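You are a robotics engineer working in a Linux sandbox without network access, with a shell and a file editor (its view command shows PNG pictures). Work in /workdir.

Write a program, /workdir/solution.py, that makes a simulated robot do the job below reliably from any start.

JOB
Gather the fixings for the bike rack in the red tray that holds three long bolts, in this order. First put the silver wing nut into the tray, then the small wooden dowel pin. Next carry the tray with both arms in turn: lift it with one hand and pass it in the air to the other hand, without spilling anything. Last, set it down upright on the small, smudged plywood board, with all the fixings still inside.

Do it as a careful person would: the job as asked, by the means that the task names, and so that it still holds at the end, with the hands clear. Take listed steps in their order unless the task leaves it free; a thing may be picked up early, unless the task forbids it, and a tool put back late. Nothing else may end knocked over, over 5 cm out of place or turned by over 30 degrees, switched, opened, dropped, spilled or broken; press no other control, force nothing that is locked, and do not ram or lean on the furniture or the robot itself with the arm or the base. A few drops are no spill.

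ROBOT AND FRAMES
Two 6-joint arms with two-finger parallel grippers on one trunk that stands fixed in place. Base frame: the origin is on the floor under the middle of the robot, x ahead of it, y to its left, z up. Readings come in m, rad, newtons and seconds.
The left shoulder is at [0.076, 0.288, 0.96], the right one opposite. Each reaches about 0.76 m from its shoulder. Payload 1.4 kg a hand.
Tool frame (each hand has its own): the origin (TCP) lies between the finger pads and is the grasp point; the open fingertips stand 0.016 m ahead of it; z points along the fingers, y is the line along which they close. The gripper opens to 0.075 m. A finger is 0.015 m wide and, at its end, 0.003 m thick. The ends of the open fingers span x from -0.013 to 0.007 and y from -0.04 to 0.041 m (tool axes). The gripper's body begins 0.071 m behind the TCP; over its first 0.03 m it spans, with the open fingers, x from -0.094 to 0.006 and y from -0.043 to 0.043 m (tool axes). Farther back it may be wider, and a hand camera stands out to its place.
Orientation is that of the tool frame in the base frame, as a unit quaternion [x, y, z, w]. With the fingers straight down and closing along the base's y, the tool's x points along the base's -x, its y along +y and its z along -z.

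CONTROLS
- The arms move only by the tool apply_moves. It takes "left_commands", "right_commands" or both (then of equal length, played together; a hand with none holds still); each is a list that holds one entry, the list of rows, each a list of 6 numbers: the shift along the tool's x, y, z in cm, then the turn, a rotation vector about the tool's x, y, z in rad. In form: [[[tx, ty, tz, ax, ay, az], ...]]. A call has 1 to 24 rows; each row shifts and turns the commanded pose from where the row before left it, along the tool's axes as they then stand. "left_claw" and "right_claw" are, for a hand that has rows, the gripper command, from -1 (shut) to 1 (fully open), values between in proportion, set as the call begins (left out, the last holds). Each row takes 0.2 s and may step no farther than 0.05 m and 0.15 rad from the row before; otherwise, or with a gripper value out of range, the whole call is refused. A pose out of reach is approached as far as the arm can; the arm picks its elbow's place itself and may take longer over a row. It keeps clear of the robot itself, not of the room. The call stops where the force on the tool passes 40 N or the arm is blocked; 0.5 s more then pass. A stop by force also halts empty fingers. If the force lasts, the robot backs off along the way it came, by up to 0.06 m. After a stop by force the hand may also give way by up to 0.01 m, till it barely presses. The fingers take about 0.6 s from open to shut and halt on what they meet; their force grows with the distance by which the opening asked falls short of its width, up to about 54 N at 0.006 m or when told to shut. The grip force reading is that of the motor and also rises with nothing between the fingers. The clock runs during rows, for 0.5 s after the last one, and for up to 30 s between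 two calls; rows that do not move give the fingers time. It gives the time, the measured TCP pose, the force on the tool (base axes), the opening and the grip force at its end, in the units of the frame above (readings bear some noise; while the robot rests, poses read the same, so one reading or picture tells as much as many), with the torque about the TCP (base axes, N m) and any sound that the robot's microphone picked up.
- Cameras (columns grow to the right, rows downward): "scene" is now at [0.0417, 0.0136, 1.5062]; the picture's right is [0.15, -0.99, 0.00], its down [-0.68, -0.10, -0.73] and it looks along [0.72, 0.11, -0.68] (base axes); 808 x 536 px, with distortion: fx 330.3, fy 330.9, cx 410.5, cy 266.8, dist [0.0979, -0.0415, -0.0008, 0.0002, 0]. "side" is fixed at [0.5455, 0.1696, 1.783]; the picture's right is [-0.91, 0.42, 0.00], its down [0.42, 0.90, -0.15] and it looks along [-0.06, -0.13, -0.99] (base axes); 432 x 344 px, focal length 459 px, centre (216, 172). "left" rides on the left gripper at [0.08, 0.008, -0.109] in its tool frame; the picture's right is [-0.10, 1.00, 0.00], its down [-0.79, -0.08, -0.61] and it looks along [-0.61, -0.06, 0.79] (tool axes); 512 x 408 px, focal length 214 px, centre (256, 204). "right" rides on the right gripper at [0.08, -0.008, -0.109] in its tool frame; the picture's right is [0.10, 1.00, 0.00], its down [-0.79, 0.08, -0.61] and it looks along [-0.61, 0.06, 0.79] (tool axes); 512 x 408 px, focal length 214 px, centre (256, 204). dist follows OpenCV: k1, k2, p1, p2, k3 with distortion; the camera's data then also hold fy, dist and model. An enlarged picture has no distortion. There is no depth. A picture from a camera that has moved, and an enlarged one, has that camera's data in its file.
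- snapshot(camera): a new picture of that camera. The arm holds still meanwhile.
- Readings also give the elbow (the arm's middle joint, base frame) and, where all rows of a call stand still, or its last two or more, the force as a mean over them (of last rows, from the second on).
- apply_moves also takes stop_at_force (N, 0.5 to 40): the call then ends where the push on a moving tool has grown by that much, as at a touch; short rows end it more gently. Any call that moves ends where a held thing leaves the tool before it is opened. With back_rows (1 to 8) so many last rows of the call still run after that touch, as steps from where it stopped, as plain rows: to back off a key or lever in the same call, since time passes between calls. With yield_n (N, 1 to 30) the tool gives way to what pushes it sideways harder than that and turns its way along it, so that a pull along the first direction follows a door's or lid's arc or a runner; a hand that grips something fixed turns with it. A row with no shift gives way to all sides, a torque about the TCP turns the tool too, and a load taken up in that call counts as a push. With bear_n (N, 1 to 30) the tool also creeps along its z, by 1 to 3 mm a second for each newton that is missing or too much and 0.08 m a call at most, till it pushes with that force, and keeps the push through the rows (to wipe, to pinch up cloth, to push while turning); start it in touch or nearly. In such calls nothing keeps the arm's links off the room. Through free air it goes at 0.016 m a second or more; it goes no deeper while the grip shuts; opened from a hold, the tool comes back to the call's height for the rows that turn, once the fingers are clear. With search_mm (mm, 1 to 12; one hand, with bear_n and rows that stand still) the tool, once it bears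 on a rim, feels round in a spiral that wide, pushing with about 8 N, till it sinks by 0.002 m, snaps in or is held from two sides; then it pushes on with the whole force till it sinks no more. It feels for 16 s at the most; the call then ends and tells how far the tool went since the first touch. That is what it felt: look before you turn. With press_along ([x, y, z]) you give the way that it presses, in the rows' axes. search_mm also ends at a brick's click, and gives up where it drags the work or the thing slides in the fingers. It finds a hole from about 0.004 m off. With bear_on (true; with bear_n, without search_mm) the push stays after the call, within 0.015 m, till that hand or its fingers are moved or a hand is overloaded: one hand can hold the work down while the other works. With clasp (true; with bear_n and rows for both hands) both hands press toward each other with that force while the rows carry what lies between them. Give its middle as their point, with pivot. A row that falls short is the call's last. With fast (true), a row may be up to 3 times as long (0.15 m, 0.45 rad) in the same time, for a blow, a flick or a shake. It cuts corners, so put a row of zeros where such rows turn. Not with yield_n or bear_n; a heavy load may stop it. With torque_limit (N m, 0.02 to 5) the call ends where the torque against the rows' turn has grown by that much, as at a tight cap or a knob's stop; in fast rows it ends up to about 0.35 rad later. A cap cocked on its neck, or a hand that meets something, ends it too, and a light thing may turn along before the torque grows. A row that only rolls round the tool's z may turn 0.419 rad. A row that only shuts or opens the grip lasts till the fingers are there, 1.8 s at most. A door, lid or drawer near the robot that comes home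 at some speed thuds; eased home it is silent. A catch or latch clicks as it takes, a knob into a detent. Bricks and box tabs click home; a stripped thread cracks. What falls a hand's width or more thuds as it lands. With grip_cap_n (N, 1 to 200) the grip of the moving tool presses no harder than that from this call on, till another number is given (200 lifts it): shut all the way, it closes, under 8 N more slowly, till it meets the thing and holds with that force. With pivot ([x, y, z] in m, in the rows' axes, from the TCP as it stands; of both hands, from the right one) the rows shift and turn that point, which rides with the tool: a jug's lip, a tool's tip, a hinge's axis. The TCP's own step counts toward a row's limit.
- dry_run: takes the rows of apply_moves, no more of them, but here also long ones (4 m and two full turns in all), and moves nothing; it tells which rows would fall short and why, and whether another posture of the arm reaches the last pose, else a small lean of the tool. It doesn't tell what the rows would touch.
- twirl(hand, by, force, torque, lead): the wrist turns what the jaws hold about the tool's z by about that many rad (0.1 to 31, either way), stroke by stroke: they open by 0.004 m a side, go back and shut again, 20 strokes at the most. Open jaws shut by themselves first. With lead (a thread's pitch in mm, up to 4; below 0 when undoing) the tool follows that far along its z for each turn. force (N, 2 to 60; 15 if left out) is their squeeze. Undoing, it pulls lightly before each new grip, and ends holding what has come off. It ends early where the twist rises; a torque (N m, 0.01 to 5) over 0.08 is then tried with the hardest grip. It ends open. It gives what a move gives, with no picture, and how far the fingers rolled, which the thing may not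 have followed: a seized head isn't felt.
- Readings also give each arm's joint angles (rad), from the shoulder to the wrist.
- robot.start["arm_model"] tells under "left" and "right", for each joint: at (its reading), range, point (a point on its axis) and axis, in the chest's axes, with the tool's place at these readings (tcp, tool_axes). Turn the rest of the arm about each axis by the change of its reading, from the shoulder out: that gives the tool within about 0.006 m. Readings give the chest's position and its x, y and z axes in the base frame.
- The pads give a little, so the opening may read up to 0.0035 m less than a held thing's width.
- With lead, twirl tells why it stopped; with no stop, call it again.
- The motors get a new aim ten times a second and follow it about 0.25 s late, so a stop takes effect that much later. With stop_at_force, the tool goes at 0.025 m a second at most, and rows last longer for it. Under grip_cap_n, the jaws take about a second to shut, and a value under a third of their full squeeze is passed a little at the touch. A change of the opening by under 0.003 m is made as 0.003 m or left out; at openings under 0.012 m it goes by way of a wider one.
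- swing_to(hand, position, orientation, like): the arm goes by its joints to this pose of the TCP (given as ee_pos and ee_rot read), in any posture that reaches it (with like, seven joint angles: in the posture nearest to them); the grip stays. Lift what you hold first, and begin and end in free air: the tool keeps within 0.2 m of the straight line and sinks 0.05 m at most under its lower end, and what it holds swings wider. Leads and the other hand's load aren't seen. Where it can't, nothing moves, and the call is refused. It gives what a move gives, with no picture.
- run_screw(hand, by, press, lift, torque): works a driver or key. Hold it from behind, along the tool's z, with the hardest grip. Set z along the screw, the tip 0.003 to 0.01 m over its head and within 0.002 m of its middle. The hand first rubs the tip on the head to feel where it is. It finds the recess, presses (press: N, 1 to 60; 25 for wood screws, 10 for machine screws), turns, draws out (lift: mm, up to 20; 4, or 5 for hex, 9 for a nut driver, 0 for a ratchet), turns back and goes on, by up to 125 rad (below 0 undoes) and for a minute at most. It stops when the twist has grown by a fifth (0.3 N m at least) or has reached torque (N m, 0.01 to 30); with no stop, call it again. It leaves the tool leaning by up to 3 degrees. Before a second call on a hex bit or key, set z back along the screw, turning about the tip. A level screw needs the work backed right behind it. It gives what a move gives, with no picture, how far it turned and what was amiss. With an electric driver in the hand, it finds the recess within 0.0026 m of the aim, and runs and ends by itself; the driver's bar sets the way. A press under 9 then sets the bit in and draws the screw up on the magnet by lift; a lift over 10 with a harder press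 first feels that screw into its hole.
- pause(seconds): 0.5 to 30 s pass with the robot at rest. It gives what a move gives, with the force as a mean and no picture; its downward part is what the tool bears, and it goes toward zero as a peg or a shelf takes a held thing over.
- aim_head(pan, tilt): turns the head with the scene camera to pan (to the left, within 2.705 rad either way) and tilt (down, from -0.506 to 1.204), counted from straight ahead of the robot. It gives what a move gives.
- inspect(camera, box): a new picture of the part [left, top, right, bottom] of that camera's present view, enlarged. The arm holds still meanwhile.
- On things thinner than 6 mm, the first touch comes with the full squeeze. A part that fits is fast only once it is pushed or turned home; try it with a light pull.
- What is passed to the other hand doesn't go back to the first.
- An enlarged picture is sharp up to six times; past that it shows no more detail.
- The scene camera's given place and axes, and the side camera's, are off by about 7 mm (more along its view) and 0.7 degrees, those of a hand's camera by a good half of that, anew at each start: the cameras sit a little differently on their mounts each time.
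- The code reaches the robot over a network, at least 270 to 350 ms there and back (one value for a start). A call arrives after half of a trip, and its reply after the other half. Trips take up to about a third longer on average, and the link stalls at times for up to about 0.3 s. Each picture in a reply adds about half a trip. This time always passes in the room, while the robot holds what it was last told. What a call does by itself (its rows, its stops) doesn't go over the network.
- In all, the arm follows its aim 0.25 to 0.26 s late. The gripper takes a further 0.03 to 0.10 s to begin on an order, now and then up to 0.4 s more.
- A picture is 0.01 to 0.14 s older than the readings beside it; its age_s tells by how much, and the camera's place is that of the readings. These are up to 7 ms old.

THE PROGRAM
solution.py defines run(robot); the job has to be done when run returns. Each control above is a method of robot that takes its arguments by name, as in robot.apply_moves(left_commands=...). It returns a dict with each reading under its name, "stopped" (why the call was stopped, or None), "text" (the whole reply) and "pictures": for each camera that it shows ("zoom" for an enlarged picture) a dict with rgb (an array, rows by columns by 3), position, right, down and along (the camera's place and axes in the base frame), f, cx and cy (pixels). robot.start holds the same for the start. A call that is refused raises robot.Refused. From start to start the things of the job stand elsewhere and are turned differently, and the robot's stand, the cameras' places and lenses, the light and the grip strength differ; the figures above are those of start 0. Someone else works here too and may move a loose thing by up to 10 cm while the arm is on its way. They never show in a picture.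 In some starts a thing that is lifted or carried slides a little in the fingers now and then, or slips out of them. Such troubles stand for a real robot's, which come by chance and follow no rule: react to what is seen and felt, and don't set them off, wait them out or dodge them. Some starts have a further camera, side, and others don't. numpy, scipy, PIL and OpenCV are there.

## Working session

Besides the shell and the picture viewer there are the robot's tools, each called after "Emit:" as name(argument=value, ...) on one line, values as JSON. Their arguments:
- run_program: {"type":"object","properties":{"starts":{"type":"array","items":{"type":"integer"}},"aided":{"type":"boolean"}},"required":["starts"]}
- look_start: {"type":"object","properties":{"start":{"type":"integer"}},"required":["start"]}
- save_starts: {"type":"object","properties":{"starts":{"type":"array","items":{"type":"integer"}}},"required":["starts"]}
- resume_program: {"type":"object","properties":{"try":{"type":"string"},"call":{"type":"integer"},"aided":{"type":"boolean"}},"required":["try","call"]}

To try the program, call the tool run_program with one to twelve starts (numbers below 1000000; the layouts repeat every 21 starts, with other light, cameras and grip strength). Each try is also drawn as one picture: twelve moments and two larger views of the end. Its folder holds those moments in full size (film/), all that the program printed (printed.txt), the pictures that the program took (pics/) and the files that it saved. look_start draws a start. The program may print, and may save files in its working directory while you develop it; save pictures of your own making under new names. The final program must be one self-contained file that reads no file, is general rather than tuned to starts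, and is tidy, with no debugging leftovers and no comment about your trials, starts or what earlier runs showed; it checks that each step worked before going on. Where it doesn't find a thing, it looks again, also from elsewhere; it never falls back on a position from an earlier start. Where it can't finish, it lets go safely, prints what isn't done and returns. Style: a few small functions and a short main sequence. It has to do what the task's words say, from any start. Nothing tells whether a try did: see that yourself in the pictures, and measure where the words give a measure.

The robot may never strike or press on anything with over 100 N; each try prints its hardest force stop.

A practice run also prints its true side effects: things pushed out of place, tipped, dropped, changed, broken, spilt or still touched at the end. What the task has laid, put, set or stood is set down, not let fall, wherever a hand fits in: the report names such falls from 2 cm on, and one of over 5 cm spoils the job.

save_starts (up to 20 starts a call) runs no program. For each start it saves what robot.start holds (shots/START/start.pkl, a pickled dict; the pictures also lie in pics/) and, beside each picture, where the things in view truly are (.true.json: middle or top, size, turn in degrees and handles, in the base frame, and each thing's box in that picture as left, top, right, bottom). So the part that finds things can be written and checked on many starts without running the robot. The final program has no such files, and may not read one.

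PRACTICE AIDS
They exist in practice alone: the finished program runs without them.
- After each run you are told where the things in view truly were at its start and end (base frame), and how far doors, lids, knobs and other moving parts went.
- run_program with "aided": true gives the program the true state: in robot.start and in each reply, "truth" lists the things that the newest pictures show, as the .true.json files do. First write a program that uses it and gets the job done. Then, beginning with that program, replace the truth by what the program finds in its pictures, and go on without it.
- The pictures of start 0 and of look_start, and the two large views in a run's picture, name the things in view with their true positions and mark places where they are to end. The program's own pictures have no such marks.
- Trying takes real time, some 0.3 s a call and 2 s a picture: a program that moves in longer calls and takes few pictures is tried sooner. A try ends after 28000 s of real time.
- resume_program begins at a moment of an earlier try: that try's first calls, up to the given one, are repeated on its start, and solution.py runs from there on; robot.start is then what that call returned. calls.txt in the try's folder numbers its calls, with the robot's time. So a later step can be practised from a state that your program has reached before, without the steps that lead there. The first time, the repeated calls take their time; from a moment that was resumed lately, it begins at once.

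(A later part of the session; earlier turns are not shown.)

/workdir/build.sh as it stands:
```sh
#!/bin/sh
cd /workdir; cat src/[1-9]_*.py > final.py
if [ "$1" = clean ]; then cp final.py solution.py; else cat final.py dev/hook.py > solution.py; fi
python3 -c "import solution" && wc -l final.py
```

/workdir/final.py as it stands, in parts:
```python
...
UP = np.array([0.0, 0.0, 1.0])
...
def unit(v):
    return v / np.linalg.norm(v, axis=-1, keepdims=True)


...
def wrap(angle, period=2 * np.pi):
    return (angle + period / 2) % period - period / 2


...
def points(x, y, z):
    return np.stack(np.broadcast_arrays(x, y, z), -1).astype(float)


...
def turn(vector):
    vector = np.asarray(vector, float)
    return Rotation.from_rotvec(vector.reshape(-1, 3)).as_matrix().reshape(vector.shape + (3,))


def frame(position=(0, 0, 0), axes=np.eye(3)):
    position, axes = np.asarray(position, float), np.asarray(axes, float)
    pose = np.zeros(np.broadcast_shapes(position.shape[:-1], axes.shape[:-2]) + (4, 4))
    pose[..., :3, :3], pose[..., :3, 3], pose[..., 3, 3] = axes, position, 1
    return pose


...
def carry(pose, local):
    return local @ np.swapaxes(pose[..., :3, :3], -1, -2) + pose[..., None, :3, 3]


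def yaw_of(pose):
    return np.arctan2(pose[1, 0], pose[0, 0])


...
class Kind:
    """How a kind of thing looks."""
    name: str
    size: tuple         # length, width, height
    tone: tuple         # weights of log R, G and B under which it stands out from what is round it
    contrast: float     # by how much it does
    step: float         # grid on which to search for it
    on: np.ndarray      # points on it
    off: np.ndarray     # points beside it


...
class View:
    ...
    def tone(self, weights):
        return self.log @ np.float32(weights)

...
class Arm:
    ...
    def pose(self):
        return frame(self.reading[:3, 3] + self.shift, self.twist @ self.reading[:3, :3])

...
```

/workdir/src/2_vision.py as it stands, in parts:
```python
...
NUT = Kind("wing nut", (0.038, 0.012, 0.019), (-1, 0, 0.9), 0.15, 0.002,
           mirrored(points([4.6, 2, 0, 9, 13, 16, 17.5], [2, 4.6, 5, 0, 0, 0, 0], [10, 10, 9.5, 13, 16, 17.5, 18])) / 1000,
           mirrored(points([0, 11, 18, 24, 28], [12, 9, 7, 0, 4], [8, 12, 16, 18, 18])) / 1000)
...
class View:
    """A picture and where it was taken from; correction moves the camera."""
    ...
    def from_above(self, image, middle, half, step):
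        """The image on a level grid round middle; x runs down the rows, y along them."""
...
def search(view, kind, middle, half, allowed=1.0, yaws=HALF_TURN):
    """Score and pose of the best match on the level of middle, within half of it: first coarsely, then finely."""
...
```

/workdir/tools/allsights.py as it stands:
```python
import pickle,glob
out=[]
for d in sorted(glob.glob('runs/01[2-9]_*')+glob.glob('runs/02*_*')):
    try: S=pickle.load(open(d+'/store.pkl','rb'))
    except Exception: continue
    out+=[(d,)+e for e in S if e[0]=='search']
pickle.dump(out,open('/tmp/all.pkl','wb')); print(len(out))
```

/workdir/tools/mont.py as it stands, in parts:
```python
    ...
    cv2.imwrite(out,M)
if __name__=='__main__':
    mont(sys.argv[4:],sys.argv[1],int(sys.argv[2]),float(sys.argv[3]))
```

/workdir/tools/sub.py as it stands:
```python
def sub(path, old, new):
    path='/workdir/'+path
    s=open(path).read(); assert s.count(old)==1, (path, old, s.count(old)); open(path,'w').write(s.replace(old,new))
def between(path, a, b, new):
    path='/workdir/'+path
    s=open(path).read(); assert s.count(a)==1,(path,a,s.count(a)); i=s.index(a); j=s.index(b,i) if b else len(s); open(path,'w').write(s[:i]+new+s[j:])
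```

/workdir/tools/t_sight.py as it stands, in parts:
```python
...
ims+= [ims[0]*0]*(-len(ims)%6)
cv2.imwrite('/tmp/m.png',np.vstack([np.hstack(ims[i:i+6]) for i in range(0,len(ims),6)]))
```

```bash
cd /workdir/tools && cat > /tmp/e1.py <<'EOF'
from sub import *
between('src/2_vision.py','        gaps, ray = kind.off','        ground = np.sort', '''        on, off = (np.array([view.from_above(image, spot, half, step) for spot in carry(pose, spots)])
                   for spots in (kind.on, kind.off))
''')
EOF
PYTHONPATH=. python3 /tmp/e1.py; cd ..; ./build.sh; python3 tools/allsights.py; cat > tools/t_nut.py <<'EOF'
import sys; sys.path.insert(0,'/workdir')
import pickle, numpy as np, cv2, final as F
from final import *
D=[e for e in pickle.load(open('/tmp/all.pkl','rb')) if e[5]=='wing nut']
print(len(D))
ims=[]
for e in D:
    d,_,n,pic,corr,name,mid,half,T=e
    v=View(pic,corr); s,p=search(v,NUT,mid,max(half,0.03))
    c,yaw,tilt=T['wing nut']
    ray=unit(p[:3,3]-v.pose[:3,3])
    print(d[5:],n,half,'s %.2f'%s,'dyaw %4.0f'%np.degrees(wrap(yaw_of(p)-np.radians(yaw),np.pi)),'dpos',np.round(1000*(p[:2,3]-c[:2])),'tilt',tilt,'dist %.0f'%(1000*np.linalg.norm(p[:3,3]-v.pose[:3,3])),'obl %.0f'%np.degrees(np.arccos(-ray[2])),'rel %.0f'%np.degrees(wrap(np.arctan2(ray[1],ray[0])-np.radians(yaw),np.pi)))
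EOF
python3 tools/t_nut.py | awk '{print}' | head -220
```

```text
868 final.py
330
227
012_start22 3 0.045 s 0.97 dyaw   -2 dpos [-0.  4.] tilt 0 dist 226 obl 28 rel -36
012_start22 4 0.025 s 0.95 dyaw   -1 dpos [1. 6.] tilt 0 dist 182 obl 33 rel -28
012_start22 5 0.025 s 0.96 dyaw   -2 dpos [-2.  4.] tilt 0 dist 177 obl 32 rel -30
013_start21 3 0.045 s 0.95 dyaw    5 dpos [-13.  -5.] tilt 0 dist 208 obl 37 rel 22
013_start21 4 0.025 s 0.96 dyaw   10 dpos [-15.   2.] tilt 0 dist 165 obl 47 rel 9
013_start23 3 0.045 s 0.90 dyaw   -8 dpos [ 7. -8.] tilt 0 dist 204 obl 39 rel -15
013_start23 4 0.025 s 0.28 dyaw  -55 dpos [  36. -113.] tilt 0 dist 163 obl 52 rel -26
013_start23 7 0.045 s 1.00 dyaw   -0 dpos [ 11. -10.] tilt 0 dist 213 obl 33 rel -6
013_start23 8 0.025 s 0.96 dyaw   -8 dpos [ 8. -8.] tilt 0 dist 169 obl 41 rel -6
013_start24 3 0.045 s 0.99 dyaw    2 dpos [-5.  2.] tilt 0 dist 212 obl 38 rel 1
013_start24 4 0.025 s 1.00 dyaw    1 dpos [-7.  9.] tilt 0 dist 169 obl 48 rel 2
013_start24 5 0.025 s 0.82 dyaw   14 dpos [-20.  17.] tilt 0 dist 211 obl 55 rel 4
013_start24 8 0.045 s 1.00 dyaw   -6 dpos [-6.  4.] tilt 0 dist 201 obl 46 rel -2
013_start24 9 0.025 s 0.90 dyaw   -4 dpos [-8. 14.] tilt 0 dist 158 obl 57 rel -6
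013_start24 10 0.025 s 0.89 dyaw   -5 dpos [-18.  26.] tilt 0 dist 154 obl 56 rel -9
013_start24 11 0.025 s 0.88 dyaw   -3 dpos [-33.  47.] tilt 0 dist 145 obl 54 rel -8
013_start24 14 0.045 s 0.99 dyaw   10 dpos [-7.  6.] tilt 0 dist 203 obl 47 rel 10
013_start24 15 0.025 s 0.89 dyaw    8 dpos [-11.  16.] tilt 0 dist 156 obl 59 rel 7
013_start24 16 0.025 s 0.90 dyaw    8 dpos [-18.  22.] tilt 0 dist 159 obl 59 rel 5
013_start24 17 0.025 s 0.95 dyaw    8 dpos [-31.  34.] tilt 0 dist 150 obl 56 rel 5
013_start24 20 0.045 s 0.99 dyaw    9 dpos [-6.  5.] tilt 0 dist 198 obl 47 rel -0
013_start24 21 0.025 s 0.90 dyaw    7 dpos [-10.  14.] tilt 0 dist 158 obl 58 rel 7
013_start24 22 0.025 s 0.90 dyaw    6 dpos [-17.  18.] tilt 0 dist 160 obl 57 rel 4
013_start24 23 0.025 s 0.94 dyaw    3 dpos [-37.  36.] tilt 0 dist 145 obl 53 rel 4
013_start24 26 0.045 s 1.00 dyaw   -6 dpos [-5.  5.] tilt 0 dist 199 obl 47 rel -4
013_start24 27 0.025 s 0.90 dyaw   -1 dpos [-7. 13.] tilt 0 dist 161 obl 55 rel -7
013_start24 28 0.025 s 0.89 dyaw   -1 dpos [-15.  24.] tilt 0 dist 155 obl 56 rel -9
013_start24 29 0.025 s 0.89 dyaw   -2 dpos [-29.  46.] tilt 0 dist 146 obl 53 rel -9
013_start25 3 0.045 s 1.00 dyaw    3 dpos [ -3. -14.] tilt 0 dist 207 obl 40 rel 5
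013_start25 4 0.025 s 0.99 dyaw    4 dpos [ -4. -10.] tilt 0 dist 162 obl 47 rel -1
013_start25 5 0.025 s 1.00 dyaw    1 dpos [-5. -6.] tilt 0 dist 161 obl 47 rel -1
013_start25 6 0.025 s 0.91 dyaw    1 dpos [-17.  12.] tilt 0 dist 149 obl 43 rel -1
013_start25 9 0.045 s 1.00 dyaw   -2 dpos [ -3. -14.] tilt 0 dist 200 obl 40 rel -6
013_start25 10 0.025 s 0.95 dyaw    2 dpos [-6. -9.] tilt 0 dist 157 obl 49 rel -6
013_start26 3 0.045 s 1.00 dyaw    0 dpos [9. 2.] tilt 0 dist 224 obl 21 rel -4
013_start26 4 0.025 s 1.00 dyaw    1 dpos [9. 5.] tilt 0 dist 174 obl 26 rel -2
013_start27 3 0.045 s 1.00 dyaw    2 dpos [-17.  -3.] tilt 0 dist 213 obl 38 rel -5
013_start27 4 0.025 s 0.96 dyaw    5 dpos [-17.   3.] tilt 0 dist 172 obl 46 rel -1
013_start28 3 0.045 s 0.98 dyaw   -1 dpos [7. 3.] tilt 0 dist 235 obl 21 rel -5
013_start28 4 0.025 s 0.93 dyaw   -1 dpos [8. 4.] tilt 0 dist 187 obl 26 rel -6
013_start29 3 0.045 s 0.99 dyaw    1 dpos [-0. 13.] tilt 0 dist 224 obl 27 rel 1
013_start29 4 0.025 s 0.96 dyaw    0 dpos [-1. 15.] tilt 0 dist 181 obl 32 rel -3
013_start30 3 0.045 s 1.00 dyaw   -0 dpos [17. -9.] tilt 0 dist 232 obl 30 rel 3
013_start30 4 0.025 s 1.00 dyaw    1 dpos [16. -5.] tilt 0 dist 182 obl 39 rel 0
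013_start31 3 0.045 s 1.00 dyaw    1 dpos [6. 2.] tilt 0 dist 223 obl 31 rel -5
013_start31 4 0.025 s 0.95 dyaw    0 dpos [5. 4.] tilt 0 dist 188 obl 39 rel -3
014_start23 3 0.045 s 0.94 dyaw  -10 dpos [ 8. -9.] tilt 0 dist 202 obl 41 rel -13
014_start23 4 0.025 s 0.99 dyaw  -15 dpos [ 4. -6.] tilt 0 dist 161 obl 51 rel -18
014_start24 3 0.045 s 0.98 dyaw   -0 dpos [-3.  1.] tilt 0 dist 212 obl 39 rel -3
014_start24 4 0.025 s 0.92 dyaw   -0 dpos [-6. 10.] tilt 0 dist 164 obl 52 rel -4
014_start24 5 0.025 s 0.99 dyaw    7 dpos [-8.  9.] tilt 0 dist 172 obl 50 rel -6
014_start26 3 0.045 s 1.00 dyaw   -0 dpos [9. 2.] tilt 0 dist 223 obl 20 rel -3
014_start26 4 0.025 s 1.00 dyaw    1 dpos [8. 4.] tilt 0 dist 173 obl 26 rel -3
014_start32 3 0.045 s 0.91 dyaw   -2 dpos [  6. -13.] tilt 0 dist 226 obl 23 rel -25
014_start32 4 0.025 s 0.89 dyaw   -3 dpos [  5. -12.] tilt 0 dist 180 obl 32 rel -22
014_start33 3 0.045 s 0.92 dyaw  -12 dpos [11. 13.] tilt 0 dist 213 obl 41 rel -13
014_start33 4 0.025 s 0.91 dyaw  -19 dpos [ 8. 15.] tilt 0 dist 173 obl 51 rel -19
014_start33 5 0.025 s 0.96 dyaw  -15 dpos [ 3. 15.] tilt 0 dist 173 obl 49 rel -19
014_start33 8 0.045 s 0.90 dyaw   -1 dpos [ 9. 13.] tilt 0 dist 212 obl 40 rel -4
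014_start33 9 0.025 s 0.99 dyaw    0 dpos [ 9. 12.] tilt 0 dist 177 obl 48 rel -5
014_start33 10 0.025 s 0.98 dyaw    0 dpos [ 4. 14.] tilt 0 dist 173 obl 48 rel -4
014_start34 3 0.045 s 1.00 dyaw   -2 dpos [-0. 22.] tilt 0 dist 230 obl 23 rel 6
014_start34 4 0.025 s 0.99 dyaw   -2 dpos [-2. 20.] tilt 0 dist 180 obl 25 rel -6
014_start34 5 0.025 s 0.96 dyaw   -1 dpos [-7. 19.] tilt 0 dist 175 obl 24 rel -6
014_start35 3 0.045 s 0.84 dyaw    7 dpos [ -4. -23.] tilt 0 dist 214 obl 39 rel 36
014_start35 4 0.025 s 0.95 dyaw   15 dpos [ -7. -17.] tilt 0 dist 169 obl 45 rel 20
014_start36 3 0.045 s 0.96 dyaw    2 dpos [ 8. -9.] tilt 0 dist 228 obl 20 rel -8
014_start36 4 0.025 s 0.89 dyaw    4 dpos [ 9. -8.] tilt 0 dist 181 obl 25 rel -5
014_start37 3 0.045 s 0.99 dyaw    0 dpos [ 14. -14.] tilt 0 dist 242 obl 24 rel 21
014_start37 4 0.025 s 0.97 dyaw    1 dpos [ 14. -13.] tilt 0 dist 190 obl 26 rel 12
014_start38 3 0.045 s 1.00 dyaw   -1 dpos [10.  9.] tilt 0 dist 216 obl 26 rel -6
014_start38 4 0.025 s 1.00 dyaw    0 dpos [10. 10.] tilt 0 dist 173 obl 33 rel -4
014_start39 3 0.045 s 1.00 dyaw   -1 dpos [4. 1.] tilt 0 dist 217 obl 32 rel 0
014_start39 4 0.025 s 0.97 dyaw    5 dpos [6. 2.] tilt 0 dist 177 obl 39 rel 1
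014_start39 5 0.025 s 0.99 dyaw    2 dpos [6. 3.] tilt 0 dist 177 obl 39 rel -1
014_start40 3 0.045 s 0.98 dyaw    1 dpos [-15.  24.] tilt 0 dist 219 obl 18 rel -18
014_start40 4 0.025 s 0.93 dyaw    4 dpos [-14.  22.] tilt 0 dist 178 obl 27 rel -2
015_start24 3 0.045 s 0.97 dyaw    2 dpos [-4.  2.] tilt 0 dist 211 obl 39 rel 1
015_start24 4 0.025 s 0.99 dyaw    9 dpos [-6.  7.] tilt 0 dist 172 obl 47 rel 4
015_start24 5 0.02 s 0.65 dyaw   25 dpos [-38.  48.] tilt 0 dist 166 obl 62 rel -12
015_start24 8 0.045 s 0.99 dyaw    1 dpos [-4.  4.] tilt 0 dist 202 obl 47 rel -4
015_start24 9 0.025 s 0.91 dyaw    2 dpos [-8. 10.] tilt 0 dist 159 obl 56 rel 0
015_start24 10 0.02 s 0.61 dyaw   -3 dpos [-10.  13.] tilt 0 dist 144 obl 71 rel -3
015_start24 11 0.02 s 0.57 dyaw   22 dpos [-31.  27.] tilt 0 dist 125 obl 68 rel -6
015_start24 12 0.02 s 0.77 dyaw    3 dpos [-15.  18.] tilt 0 dist 165 obl 73 rel -2
015_start24 15 0.045 s 0.98 dyaw    8 dpos [-6.  4.] tilt 0 dist 204 obl 46 rel 5
015_start24 16 0.025 s 0.91 dyaw    1 dpos [-11.  10.] tilt 0 dist 159 obl 58 rel 5
015_start24 17 0.02 s 0.68 dyaw    4 dpos [-28.  25.] tilt 0 dist 125 obl 69 rel 4
015_start24 18 0.02 s 0.80 dyaw    4 dpos [-19.  16.] tilt 0 dist 161 obl 74 rel 4
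015_start24 19 0.02 s 0.77 dyaw    1 dpos [-33.  25.] tilt 0 dist 131 obl 70 rel 3
015_start24 22 0.045 s 0.98 dyaw    3 dpos [-7.  5.] tilt 0 dist 203 obl 46 rel 8
015_start24 23 0.025 s 0.91 dyaw    3 dpos [-9. 12.] tilt 0 dist 162 obl 57 rel -0
015_start24 24 0.02 s 0.64 dyaw   -3 dpos [-10.  10.] tilt 0 dist 149 obl 72 rel -2
015_start33 3 0.045 s 0.92 dyaw   -8 dpos [11. 14.] tilt 0 dist 216 obl 40 rel -11
015_start33 4 0.025 s 0.95 dyaw  -16 dpos [ 7. 12.] tilt 0 dist 173 obl 50 rel -17
015_start33 5 0.02 s 0.76 dyaw  -16 dpos [-5. 14.] tilt 0 dist 139 obl 59 rel -14
015_start33 6 0.02 s 0.91 dyaw  -10 dpos [-14.  14.] tilt 0 dist 145 obl 60 rel -14
015_start33 7 0.02 s 0.88 dyaw   -9 dpos [-17.  14.] tilt 0 dist 150 obl 61 rel -15
015_start33 10 0.045 s 0.92 dyaw   -2 dpos [12. 13.] tilt 0 dist 214 obl 39 rel -3
015_start33 11 0.025 s 0.98 dyaw   -5 dpos [10. 14.] tilt 0 dist 174 obl 49 rel -6
015_start33 12 0.02 s 0.76 dyaw   -3 dpos [-5. 17.] tilt 0 dist 140 obl 58 rel -7
015_start33 13 0.02 s 0.90 dyaw   -9 dpos [-10.  18.] tilt 0 dist 150 obl 61 rel -6
015_start33 16 0.045 s 0.92 dyaw   -3 dpos [12. 13.] tilt 0 dist 214 obl 40 rel 1
015_start33 17 0.025 s 0.98 dyaw   -0 dpos [ 8. 15.] tilt 0 dist 173 obl 49 rel -8
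015_start33 18 0.02 s 0.85 dyaw   -3 dpos [-5. 17.] tilt 0 dist 141 obl 59 rel -8
015_start33 19 0.02 s 0.87 dyaw   -4 dpos [-11.  19.] tilt 0 dist 148 obl 61 rel -7
015_start33 20 0.02 s 0.88 dyaw  -10 dpos [-12.  21.] tilt 0 dist 152 obl 61 rel -7
015_start33 23 0.045 s 0.91 dyaw   -0 dpos [13. 11.] tilt 0 dist 211 obl 41 rel 1
015_start33 24 0.025 s 0.92 dyaw   -2 dpos [11. 14.] tilt 0 dist 172 obl 51 rel -4
015_start33 25 0.02 s 0.75 dyaw    5 dpos [ 1. 16.] tilt 0 dist 145 obl 60 rel -5
015_start33 26 0.02 s 0.80 dyaw   -6 dpos [-7. 20.] tilt 0 dist 145 obl 60 rel -4
015_start33 27 0.02 s 0.86 dyaw   -7 dpos [-10.  21.] tilt 0 dist 149 obl 61 rel -4
015_start33 30 0.045 s 0.92 dyaw    1 dpos [11. 12.] tilt 0 dist 217 obl 40 rel 4
015_start33 31 0.025 s 0.96 dyaw   -3 dpos [10. 15.] tilt 0 dist 173 obl 50 rel -2
015_start33 32 0.02 s 0.82 dyaw   -7 dpos [-5. 19.] tilt 0 dist 140 obl 59 rel -4
015_start33 33 0.02 s 0.82 dyaw    2 dpos [-9. 20.] tilt 0 dist 149 obl 61 rel -4
015_start38 3 0.045 s 1.00 dyaw   -1 dpos [10.  9.] tilt 0 dist 218 obl 23 rel 3
015_start38 4 0.025 s 0.99 dyaw    1 dpos [10. 12.] tilt 0 dist 169 obl 33 rel -3
015_start38 5 0.02 s 0.95 dyaw    0 dpos [10. 12.] tilt 0 dist 141 obl 43 rel -5
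015_start39 3 0.045 s 1.00 dyaw   -1 dpos [5. 1.] tilt 0 dist 215 obl 32 rel 0
015_start39 4 0.025 s 0.99 dyaw    2 dpos [6. 2.] tilt 0 dist 173 obl 40 rel 1
015_start39 5 0.02 s 1.00 dyaw    4 dpos [8. 8.] tilt 0 dist 142 obl 49 rel -1
015_start41 3 0.045 s 0.99 dyaw    3 dpos [ 8. 14.] tilt 0 dist 215 obl 32 rel 1
015_start41 4 0.025 s 0.48 dyaw   13 dpos [ 0. 26.] tilt 0 dist 206 obl 49 rel -9
015_start41 7 0.045 s 0.93 dyaw    2 dpos [ 7. 14.] tilt 0 dist 210 obl 38 rel 3
015_start41 8 0.025 s 0.99 dyaw   -3 dpos [ 2. 19.] tilt 0 dist 165 obl 46 rel -2
015_start41 9 0.02 s 0.77 dyaw    1 dpos [-9. 22.] tilt 0 dist 135 obl 58 rel -3
015_start41 10 0.02 s 0.88 dyaw    0 dpos [-10.  23.] tilt 0 dist 145 obl 59 rel -2
015_start41 13 0.045 s 0.97 dyaw    1 dpos [ 7. 12.] tilt 0 dist 209 obl 39 rel 1
015_start41 14 0.025 s 0.99 dyaw    1 dpos [-1. 16.] tilt 0 dist 158 obl 52 rel -3
015_start41 15 0.02 s 0.87 dyaw   -9 dpos [-13.  23.] tilt 0 dist 134 obl 61 rel -3
015_start41 16 0.02 s 0.85 dyaw    3 dpos [-15.  26.] tilt 0 dist 143 obl 63 rel -3
015_start41 19 0.045 s 0.93 dyaw   -1 dpos [ 7. 13.] tilt 0 dist 208 obl 38 rel 1
015_start41 20 0.025 s 0.97 dyaw   -3 dpos [-1. 20.] tilt 0 dist 158 obl 51 rel -4
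015_start41 21 0.02 s 0.88 dyaw    0 dpos [-11.  26.] tilt 0 dist 137 obl 62 rel -5
015_start41 22 0.02 s 0.81 dyaw    5 dpos [-13.  28.] tilt 0 dist 142 obl 63 rel -5
015_start41 25 0.045 s 0.97 dyaw    3 dpos [ 5. 13.] tilt 0 dist 207 obl 38 rel 7
015_start41 26 0.025 s 0.99 dyaw   -2 dpos [-1. 20.] tilt 0 dist 162 obl 51 rel 0
015_start41 27 0.02 s 0.79 dyaw   -4 dpos [-13.  26.] tilt 0 dist 133 obl 62 rel -2
015_start41 28 0.02 s 0.84 dyaw    7 dpos [-16.  28.] tilt 0 dist 142 obl 63 rel -1
015_start42 3 0.045 s 0.95 dyaw   13 dpos [1. 3.] tilt 0 dist 205 obl 39 rel 21
015_start42 4 0.025 s 0.98 dyaw   11 dpos [ 1. 10.] tilt 0 dist 167 obl 47 rel 11
015_start42 5 0.02 s 0.77 dyaw   10 dpos [-10.  18.] tilt 0 dist 132 obl 59 rel 9
015_start42 6 0.02 s 0.85 dyaw    5 dpos [-12.  18.] tilt 0 dist 144 obl 62 rel 9
015_start42 9 0.045 s 0.88 dyaw    8 dpos [1. 4.] tilt 0 dist 201 obl 39 rel 4
015_start42 10 0.025 s 0.97 dyaw    6 dpos [1. 9.] tilt 0 dist 166 obl 48 rel 7
015_start42 11 0.02 s 0.62 dyaw    5 dpos [-10.  16.] tilt 0 dist 132 obl 59 rel 5
015_start42 12 0.02 s 0.79 dyaw    1 dpos [-12.  17.] tilt 0 dist 142 obl 61 rel 4
015_start42 15 0.045 s 0.94 dyaw    0 dpos [4. 3.] tilt 0 dist 209 obl 40 rel -1
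015_start42 16 0.025 s 1.00 dyaw    2 dpos [-0. 10.] tilt 0 dist 160 obl 48 rel 3
015_start42 17 0.02 s 0.63 dyaw   -2 dpos [-11.  16.] tilt 0 dist 135 obl 59 rel -1
015_start42 18 0.02 s 0.87 dyaw   -4 dpos [-13.  17.] tilt 0 dist 142 obl 61 rel -1
015_start42 21 0.045 s 0.95 dyaw    5 dpos [3. 3.] tilt 0 dist 208 obl 40 rel 4
015_start42 22 0.025 s 0.97 dyaw    5 dpos [-0.  9.] tilt 0 dist 164 obl 47 rel 4
015_start42 23 0.02 s 0.71 dyaw    2 dpos [-11.  12.] tilt 0 dist 134 obl 59 rel 1
015_start42 24 0.02 s 0.86 dyaw   -0 dpos [-14.  14.] tilt 0 dist 142 obl 61 rel 2
015_start42 27 0.045 s 0.92 dyaw    7 dpos [3. 3.] tilt 0 dist 207 obl 40 rel 10
015_start42 28 0.025 s 0.98 dyaw    3 dpos [-1.  8.] tilt 0 dist 165 obl 47 rel 5
015_start42 29 0.02 s 0.77 dyaw    1 dpos [-10.  12.] tilt 0 dist 135 obl 60 rel 4
015_start42 30 0.02 s 0.89 dyaw    2 dpos [-13.  13.] tilt 0 dist 140 obl 61 rel 4
015_start43 3 0.045 s 0.99 dyaw   -0 dpos [ -4. -11.] tilt 0 dist 217 obl 29 rel -29
015_start43 4 0.025 s 0.39 dyaw  -37 dpos [-105.   20.] tilt 0 dist 188 obl 38 rel -20
015_start43 7 0.045 s 0.85 dyaw  -38 dpos [-9. -6.] tilt 0 dist 187 obl 47 rel -61
015_start43 8 0.025 s 0.85 dyaw  -40 dpos [-16.  -9.] tilt 0 dist 148 obl 60 rel -59
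015_start43 9 0.02 s 0.80 dyaw  -29 dpos [-45. -18.] tilt 16 dist 111 obl 73 rel -66
015_start43 10 0.02 s 0.71 dyaw  -27 dpos [-45. -19.] tilt 0 dist 133 obl 76 rel -64
015_start43 11 0.02 s 0.75 dyaw  -29 dpos [-52. -20.] tilt 0 dist 129 obl 75 rel -64
015_start43 14 0.045 s 0.80 dyaw   36 dpos [ -5. -11.] tilt 0 dist 184 obl 47 rel 63
015_start43 15 0.025 s 0.83 dyaw  -72 dpos [-7. -3.] tilt 0 dist 149 obl 59 rel 63
015_start43 16 0.02 s 0.70 dyaw  -62 dpos [-33.  23.] tilt 0 dist 105 obl 70 rel 60
015_start43 19 0.045 s 0.81 dyaw   39 dpos [ -5. -11.] tilt 0 dist 186 obl 47 rel 66
015_start43 20 0.025 s 0.81 dyaw  -73 dpos [-6. -2.] tilt 0 dist 150 obl 60 rel 64
015_start43 21 0.02 s 0.72 dyaw  -69 dpos [-34.  22.] tilt 0 dist 102 obl 71 rel 61
015_start43 24 0.045 s 0.82 dyaw  -41 dpos [-9. -6.] tilt 0 dist 185 obl 48 rel -65
015_start43 25 0.025 s 0.74 dyaw   71 dpos [-13. -10.] tilt 0 dist 151 obl 61 rel -73
015_start43 26 0.02 s 0.80 dyaw  -43 dpos [-47. -14.] tilt 16 dist 106 obl 72 rel -84
015_start43 27 0.02 s 0.66 dyaw   87 dpos [10.  8.] tilt 1 dist 148 obl 77 rel -86
015_start43 28 0.02 s 0.60 dyaw   84 dpos [16.  7.] tilt 0 dist 143 obl 76 rel -87
015_start45 3 0.045 s 0.98 dyaw    1 dpos [  1. -11.] tilt 0 dist 208 obl 39 rel 2
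015_start45 4 0.025 s 0.98 dyaw    9 dpos [-1. -5.] tilt 0 dist 166 obl 49 rel 5
015_start45 5 0.02 s 0.89 dyaw    4 dpos [-11.   6.] tilt 0 dist 137 obl 57 rel 2
015_start45 6 0.02 s 0.74 dyaw    9 dpos [-4. -6.] tilt 0 dist 160 obl 62 rel 1
015_start45 7 0.02 s 0.98 dyaw    6 dpos [-13.   5.] tilt 0 dist 135 obl 57 rel 2
015_start45 10 0.045 s 0.95 dyaw    7 dpos [  2. -12.] tilt 0 dist 210 obl 39 rel 11
015_start45 11 0.025 s 0.91 dyaw    6 dpos [-3. -5.] tilt 0 dist 160 obl 52 rel 6
015_start45 12 0.02 s 0.89 dyaw    5 dpos [-15.   5.] tilt 0 dist 135 obl 61 rel 5
015_start45 13 0.02 s 0.89 dyaw    9 dpos [-18.   7.] tilt 0 dist 144 obl 63 rel 6
015_start45 16 0.045 s 0.98 dyaw   -1 dpos [  2. -11.] tilt 0 dist 209 obl 39 rel -3
015_start45 17 0.025 s 0.98 dyaw   -2 dpos [-3. -5.] tilt 0 dist 162 obl 52 rel -2
015_start45 18 0.02 s 0.84 dyaw    3 dpos [-14.   5.] tilt 0 dist 134 obl 61 rel -3
015_start45 19 0.02 s 0.88 dyaw    3 dpos [-18.   8.] tilt 0 dist 143 obl 63 rel -3
015_start45 22 0.045 s 0.95 dyaw    4 dpos [  2. -11.] tilt 0 dist 208 obl 40 rel 2
015_start45 23 0.025 s 0.97 dyaw    3 dpos [-4. -6.] tilt 0 dist 163 obl 52 rel 2
015_start45 24 0.02 s 0.86 dyaw    5 dpos [-17.   3.] tilt 0 dist 133 obl 61 rel 3
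015_start45 25 0.02 s 0.86 dyaw    1 dpos [-18.   5.] tilt 0 dist 145 obl 64 rel 3
015_start45 28 0.045 s 0.98 dyaw    6 dpos [ -0. -10.] tilt 0 dist 203 obl 41 rel 8
015_start45 29 0.025 s 0.94 dyaw    4 dpos [-4. -5.] tilt 0 dist 165 obl 52 rel 6
015_start45 30 0.02 s 0.85 dyaw    2 dpos [-17.   3.] tilt 0 dist 131 obl 61 rel 5
015_start45 31 0.02 s 0.89 dyaw    8 dpos [-21.   4.] tilt 0 dist 144 obl 64 rel 4
015_start46 3 0.045 s 1.00 dyaw    1 dpos [-10.  -8.] tilt 0 dist 212 obl 39 rel -5
015_start46 4 0.025 s 0.99 dyaw    1 dpos [-11.  -6.] tilt 0 dist 169 obl 46 rel -2
015_start46 5 0.02 s 0.90 dyaw   -1 dpos [-20.  12.] tilt 0 dist 130 obl 55 rel -2
015_start46 6 0.02 s 0.82 dyaw   -3 dpos [-15.  -0.] tilt 0 dist 156 obl 62 rel -3
015_start46 7 0.02 s 0.96 dyaw    0 dpos [-20.  14.] tilt 0 dist 131 obl 56 rel -1
015_start46 10 0.045 s 1.00 dyaw   -2 dpos [-10.  -8.] tilt 0 dist 210 obl 39 rel -5
015_start46 11 0.025 s 0.97 dyaw    3 dpos [-10.  -6.] tilt 0 dist 167 obl 48 rel -4
015_start46 12 0.02 s 0.88 dyaw   -1 dpos [-19.  12.] tilt 0 dist 130 obl 55 rel -4
015_start46 13 0.02 s 0.90 dyaw   -4 dpos [-14.   1.] tilt 0 dist 157 obl 62 rel -5
015_start46 14 0.02 s 0.98 dyaw   -0 dpos [-22.  15.] tilt 0 dist 133 obl 56 rel -5
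015_start46 17 0.045 s 1.00 dyaw   -0 dpos [-10.  -9.] tilt 0 dist 213 obl 39 rel -5
015_start46 18 0.025 s 0.91 dyaw    3 dpos [-9. -5.] tilt 0 dist 165 obl 49 rel -2
015_start46 19 0.02 s 0.91 dyaw   -1 dpos [-19.  12.] tilt 0 dist 129 obl 55 rel -4
015_start46 20 0.02 s 0.77 dyaw   -6 dpos [-14.   1.] tilt 0 dist 156 obl 62 rel -4
015_start46 21 0.02 s 0.91 dyaw   -1 dpos [-20.  14.] tilt 0 dist 132 obl 56 rel -3
015_start46 24 0.045 s 1.00 dyaw   -1 dpos [-10.  -7.] tilt 0 dist 213 obl 39 rel -6
015_start46 25 0.025 s 0.97 dyaw   -3 dpos [-10.  -6.] tilt 0 dist 168 obl 47 rel -4
015_start46 26 0.02 s 0.90 dyaw    1 dpos [-19.  13.] tilt 0 dist 129 obl 55 rel -3
015_start46 27 0.02 s 0.92 dyaw   -3 dpos [-14.   1.] tilt 0 dist 157 obl 62 rel -5
015_start46 28 0.02 s 0.99 dyaw    1 dpos [-24.  18.] tilt 0 dist 132 obl 55 rel -4
```

```bash
cd /workdir && cat > tools/t_sil.py <<'EOF'
import sys; sys.path.insert(0,'/workdir')
import pickle, numpy as np, cv2, final as F, os
from final import *
from scipy.optimize import minimize
def load():
    if os.path.exists('/tmp/nutv.pkl'): return pickle.load(open('/tmp/nutv.pkl','rb'))
    out=[]; seen={}
    for e in pickle.load(open('/tmp/all.pkl','rb')):
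        d,_,n,pic,corr,name,mid,half,T=e
        if name!='wing nut' or half==0.02: continue
        seen[d]=seen.get(d,0)+1
        if seen[d]>(10 if d.endswith('43') else 3): continue
        v=View(pic,corr); s,p=search(v,NUT,mid,max(half,0.03))
        if s>0.7: out.append((d,n,half,pic,corr,p,T['wing nut']))
    pickle.dump(out,open('/tmp/nutv.pkl','wb')); return out
def body(P):
    r0,r1,h,cx,cz,a,b,ang,t=P
    u=np.linspace(0,2*np.pi,20,endpoint=False)
    hub=np.r_[points(r0*np.cos(u),r0*np.sin(u),0),points(r1*np.cos(u),r1*np.sin(u),h)]
    e=(a*np.cos(u)+1j*b*np.sin(u))*np.exp(1j*ang/10)+cx+1j*cz
    wing=np.r_[points(e.real,t/2,e.imag),points(e.real,-t/2,e.imag)]
    return [hub/1000,wing/1000,wing*[-1,1,1]/1000]
P0=np.array([6.5,5,9,11,12.5,9.5,3.7,7,2.0])
STEP=0.0005
def patch(v,p,half=0.04):
    im=v.from_above(v.tone(NUT.tone),p[:3,3],half,STEP); g=np.median(im)
    c=im.shape[0]//2; top=np.percentile(im[c-40:c+41,c-40:c+41],95)
    return np.clip((im-g)/(top-g),0,1)-0.5, top-g
def sil(v,p,yaw,B,n=68,ss=2):
    T=np.zeros(((2*n+1)*ss,)*2,np.uint8); cam=v.pose[:3,3]-p[:3,3]
    for part in B:
        q=part@turn(yaw*UP).T-cam; q=(cam+q*(-cam[2]/q[:,2:]))[:,1::-1]
        cv2.fillConvexPoly(T,cv2.convexHull(np.int32(16*((q/STEP+n+.5)*ss-.5))),255,8,4)
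    return cv2.resize(T,None,fx=1/ss,fy=1/ss,interpolation=cv2.INTER_AREA).astype(np.float32)/255
def fit(v,p,im,B,yaws):
    R=np.array([cv2.matchTemplate(im,sil(v,p,y,B),cv2.TM_CCORR) for y in yaws])
    k,i,j=np.unravel_index(R.argmax(),R.shape); c=R.shape[1]//2
    return R.max(),yaws[k],np.array([i-c,j-c])*STEP
if __name__=='__main__':
    D=load(); print(len(D))
    V=[(View(e[3],e[4]),e[5],np.radians(e[6][1])) for e in D]; I=[patch(v,p) for v,p,y in V]
    print('contrast',np.percentile([c for _,c in I],[0,10,50,90,100]).round(2))
    def cost(P):
        B=body(P); return -np.mean([fit(v,p,im,B,y+np.radians([-3,0,3]))[0] for (v,p,y),(im,_) in zip(V[::2],I[::2])])
    print(cost(P0))
    r=minimize(cost,P0,method='Powell',options=dict(xtol=.1,ftol=.003,maxfev=500)); print(r.fun,r.x.round(2).tolist())
EOF
time python3 tools/t_sil.py
```

```text
85
contrast [0.18 0.33 0.4  0.46 0.48]
-280.25824
-380.62112 [3.36, 6.48, 8.49, 7.92, 15.09, 11.03, 2.03, 5.28, 4.06]
real	4m42.885s
user	4m41.743s
sys	0m0.624s
```

```bash
cd /workdir && cat > tools/t_sil2.py <<'EOF'
from t_sil import *
D=load(); P1=[3.36, 6.48, 8.49, 7.92, 15.09, 11.03, 2.03, 5.28, 4.06]
idx=[i for i,e in enumerate(D) if e[0].endswith('43')][:6]+[0,3,5,10,15,20,40,50,60,70,80,83]
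ims=[]
for i in idx:
    e=D[i]; v=View(e[3],e[4]); p=e[5]; y=np.radians(e[6][1]); im,_=patch(v,p)
    rgb=v.from_above(e[3]['rgb'],p[:3,3],0.04,STEP/1.5)[...,::-1].copy()
    o=cv2.cvtColor(cv2.resize(np.uint8((im+.5)*255),rgb.shape[:2]),cv2.COLOR_GRAY2BGR)
    for P,c in((P0,(0,255,0)),(P1,(0,0,255))):
        B=body(P); s,_,d=fit(v,p,im,B,[y]); T=sil(v,frame([*d,0])@p,y,B,n=80)
        T=cv2.resize(T,rgb.shape[:2]); cs,_=cv2.findContours(np.uint8(T>.5),cv2.RETR_LIST,cv2.CHAIN_APPROX_NONE); cv2.drawContours(o,cs,-1,c,1)
    cv2.putText(rgb,f'{e[0][-2:]} {e[2]}',(2,12),0,.45,(0,255,255)); ims.append(np.hstack([rgb,o]))
cv2.imwrite('/tmp/m.png',np.vstack([np.hstack(ims[i:i+3]) for i in range(0,len(ims),3)]))
EOF
cd tools && python3 t_sil2.py
```

```text
(no output)
```

View /tmp/m.png

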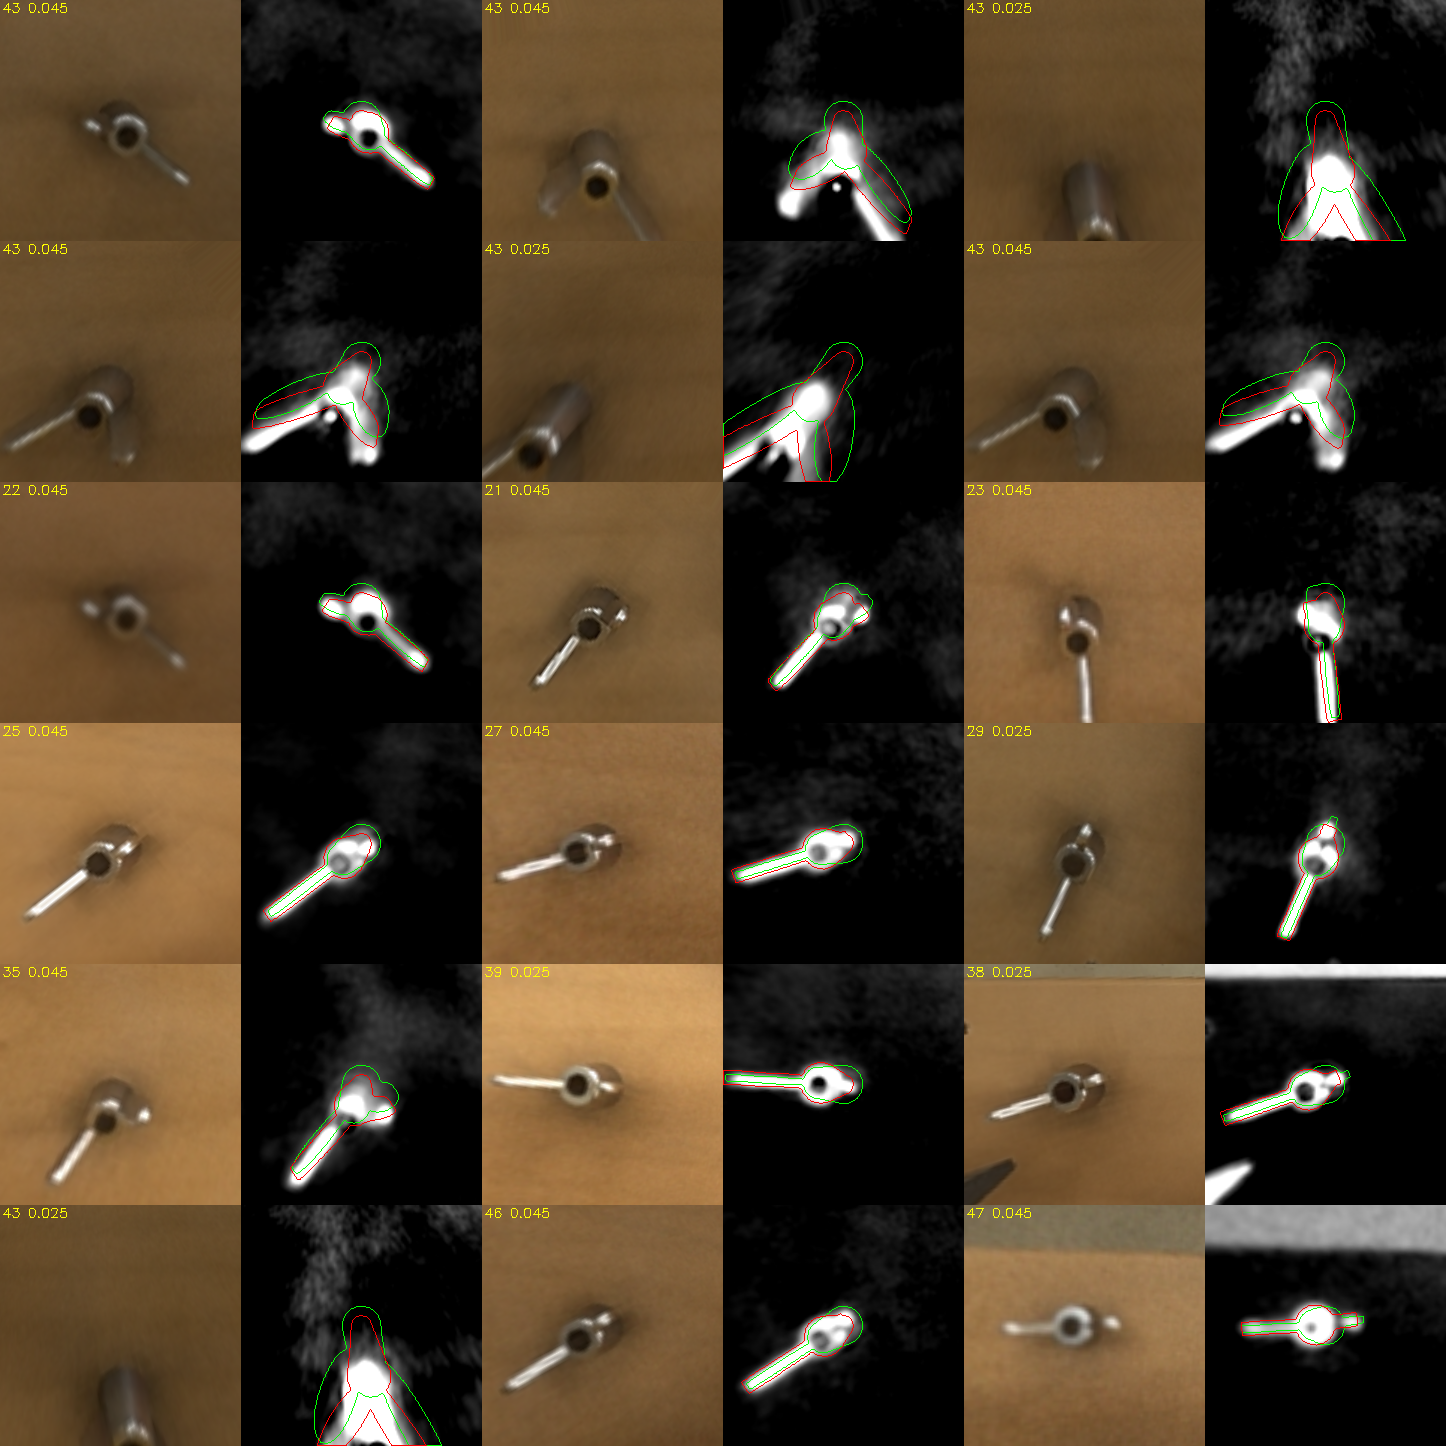

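```bash
cd /workdir && cat > tools/t_sil3.py <<'EOF'
from t_sil import load, np, cv2, pickle, sys
from final import *
def body(P):
    r0,r1,h,cx,cz,a,b,ang,t=P
    u=np.exp(1j*np.linspace(0,2*np.pi,16,endpoint=False))
    hub=np.r_[points(r0*u.real,r0*u.imag,0),points(r1*u.real,r1*u.imag,h)]
    e=(a*u.real+1j*b*u.imag)*np.exp(1j*ang/10)+cx+1j*cz
    wing=np.r_[points(e.real,t/2,e.imag),points(e.real,-t/2,e.imag)]
    return [hub/1000,wing/1000,wing*[-1,1,1]/1000]
STEP=0.0005; Z=0.011; N=64
def patch(v,p,th,half=0.052):
    im=v.from_above(v.tone(NUT.tone),p[:3,3]+Z*UP,half,STEP); g=np.median(im)
    c=im.shape[0]//2; top=np.percentile(im[c-40:c+41,c-40:c+41],95)
    return np.clip((im-g)/(top-g)/th-1,-1,1)
def sil(v,p,yaw,B):
    T=np.zeros((2*N+1,)*2,np.uint8); cam=v.pose[:3,3]-p[:3,3]-Z*UP
    for part in B:
        q=part@turn(yaw*UP).T-Z*UP-cam; q=(cam+q*(-cam[2]/q[:,2:]))[:,1::-1]
        cv2.fillConvexPoly(T,cv2.convexHull(np.int32(16*(q/STEP+N))),255,cv2.LINE_AA,4)
    return T.astype(np.float32)/255
def fit(v,p,im,B,yaws):
    R=np.array([cv2.matchTemplate(im,sil(v,p,y,B),cv2.TM_CCORR) for y in yaws])
    k,i,j=np.unravel_index(R.argmax(),R.shape); c=R.shape[1]//2
    return R.max(),yaws[k],np.array([i-c,j-c])*STEP
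if __name__=='__main__':
  D=load(); V=[(View(e[3],e[4]),e[5],np.radians(e[6][1])) for e in D]
  old=np.degrees([wrap(yaw_of(p)-y,np.pi) for v,p,y in V]); print('old',np.percentile(abs(old),[50,75,90,100]).round(1))
  for P in ([6.5,5,9,11,12.5,9.5,3.7,7,2.0],[6.5,5.5,10,11,13,9.5,3.2,7,2.0],[6,5.5,10,10.5,13.5,9.5,3.0,6,2.0]):
    for th in (.2,.3,.4):
        B=body(P); R=[fit(v,p,patch(v,p,th),B,np.radians(np.arange(0,180,3))) for v,p,y in V]
        err=np.degrees([wrap(r[1]-y,np.pi) for r,(v,p,y) in zip(R,V)])
        along=[1000*r[2]@unit((p-v.pose)[:2,3]) for r,(v,p,y) in zip(R,V)]
        print(P,th,'score %.0f'%np.mean([r[0] for r in R]),np.percentile(abs(err),[50,75,90,100]).round(1),'along',np.percentile(along,[0,10,50,90,100]).round(1),'43:',[(int(e),int(a)) for e,a,d in zip(err,along,D) if d[0].endswith('43')])
EOF
cd tools && time python3 t_sil3.py
```

```text
old [ 1.9  8.3 17.5 72.8]
[6.5, 5, 9, 11, 12.5, 9.5, 3.7, 7, 2.0] 0.2 score 1045 [ 3.  6.  9. 26.] along [-10.9   1.5   2.9   7.7  17. ] 43: [(0, 1), (6, 7), (-14, 15), (3, 7), (5, 16), (11, 7), (2, 16), (-1, 8), (-6, 17)]
[6.5, 5, 9, 11, 12.5, 9.5, 3.7, 7, 2.0] 0.3 score 886 [ 2.   5.   7.6 14. ] along [ 1.2  2.   3.   8.3 18. ] 43: [(0, 1), (-8, 8), (-14, 15), (5, 7), (9, 16), (11, 7), (5, 16), (-6, 9), (-6, 18)]
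[6.5, 5, 9, 11, 12.5, 9.5, 3.7, 7, 2.0] 0.4 score 701 [ 2.  4.  7. 17.] along [ 1.5  2.   3.1  8.7 18.5] 43: [(0, 1), (-8, 8), (-17, 16), (5, 8), (12, 15), (14, 7), (7, 16), (-4, 9), (-6, 18)]
[6.5, 5.5, 10, 11, 13, 9.5, 3.2, 7, 2.0] 0.2 score 1069 [ 3.  6.  7. 26.] along [-10.9   1.3   2.2   7.4  16. ] 43: [(0, 0), (-8, 6), (-14, 14), (5, 7), (5, 15), (11, 6), (2, 15), (-4, 7), (-6, 16)]
[6.5, 5.5, 10, 11, 13, 9.5, 3.2, 7, 2.0] 0.3 score 894 [ 2.   4.   6.6 14. ] along [ 0.5  1.3  2.5  7.9 17. ] 43: [(0, 0), (-8, 7), (-14, 15), (5, 7), (9, 15), (11, 7), (5, 15), (-6, 8), (-6, 17)]
[6.5, 5.5, 10, 11, 13, 9.5, 3.2, 7, 2.0] 0.4 score 697 [ 2.  4.  7. 14.] along [ 0.5  1.4  2.4  7.9 18. ] 43: [(0, 1), (-8, 7), (-14, 15), (5, 7), (12, 15), (14, 7), (7, 15), (-6, 8), (-6, 18)]
[6, 5.5, 10, 10.5, 13.5, 9.5, 3.0, 6, 2.0] 0.2 score 1041 [ 3.  6.  8. 26.] along [-10.9   0.9   1.9   6.7  15.2] 43: [(0, 0), (-8, 6), (-14, 13), (5, 6), (9, 13), (11, 6), (2, 14), (-6, 6), (-6, 14)]
[6, 5.5, 10, 10.5, 13.5, 9.5, 3.0, 6, 2.0] 0.3 score 883 [ 2.   4.   6.6 14. ] along [ 0.   1.   2.   7.4 16. ] 43: [(0, 0), (-11, 6), (-14, 14), (5, 6), (9, 14), (11, 6), (7, 14), (-10, 7), (-6, 16)]
[6, 5.5, 10, 10.5, 13.5, 9.5, 3.0, 6, 2.0] 0.4 score 698 [ 2.   3.   6.6 14. ] along [ 0.5  1.   2.   7.7 16.5] 43: [(0, 0), (-11, 7), (-14, 14), (9, 6), (12, 14), (14, 7), (11, 14), (-10, 8), (-6, 16)]
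real	9m30.071s
user	9m27.462s
sys	0m0.414s
```

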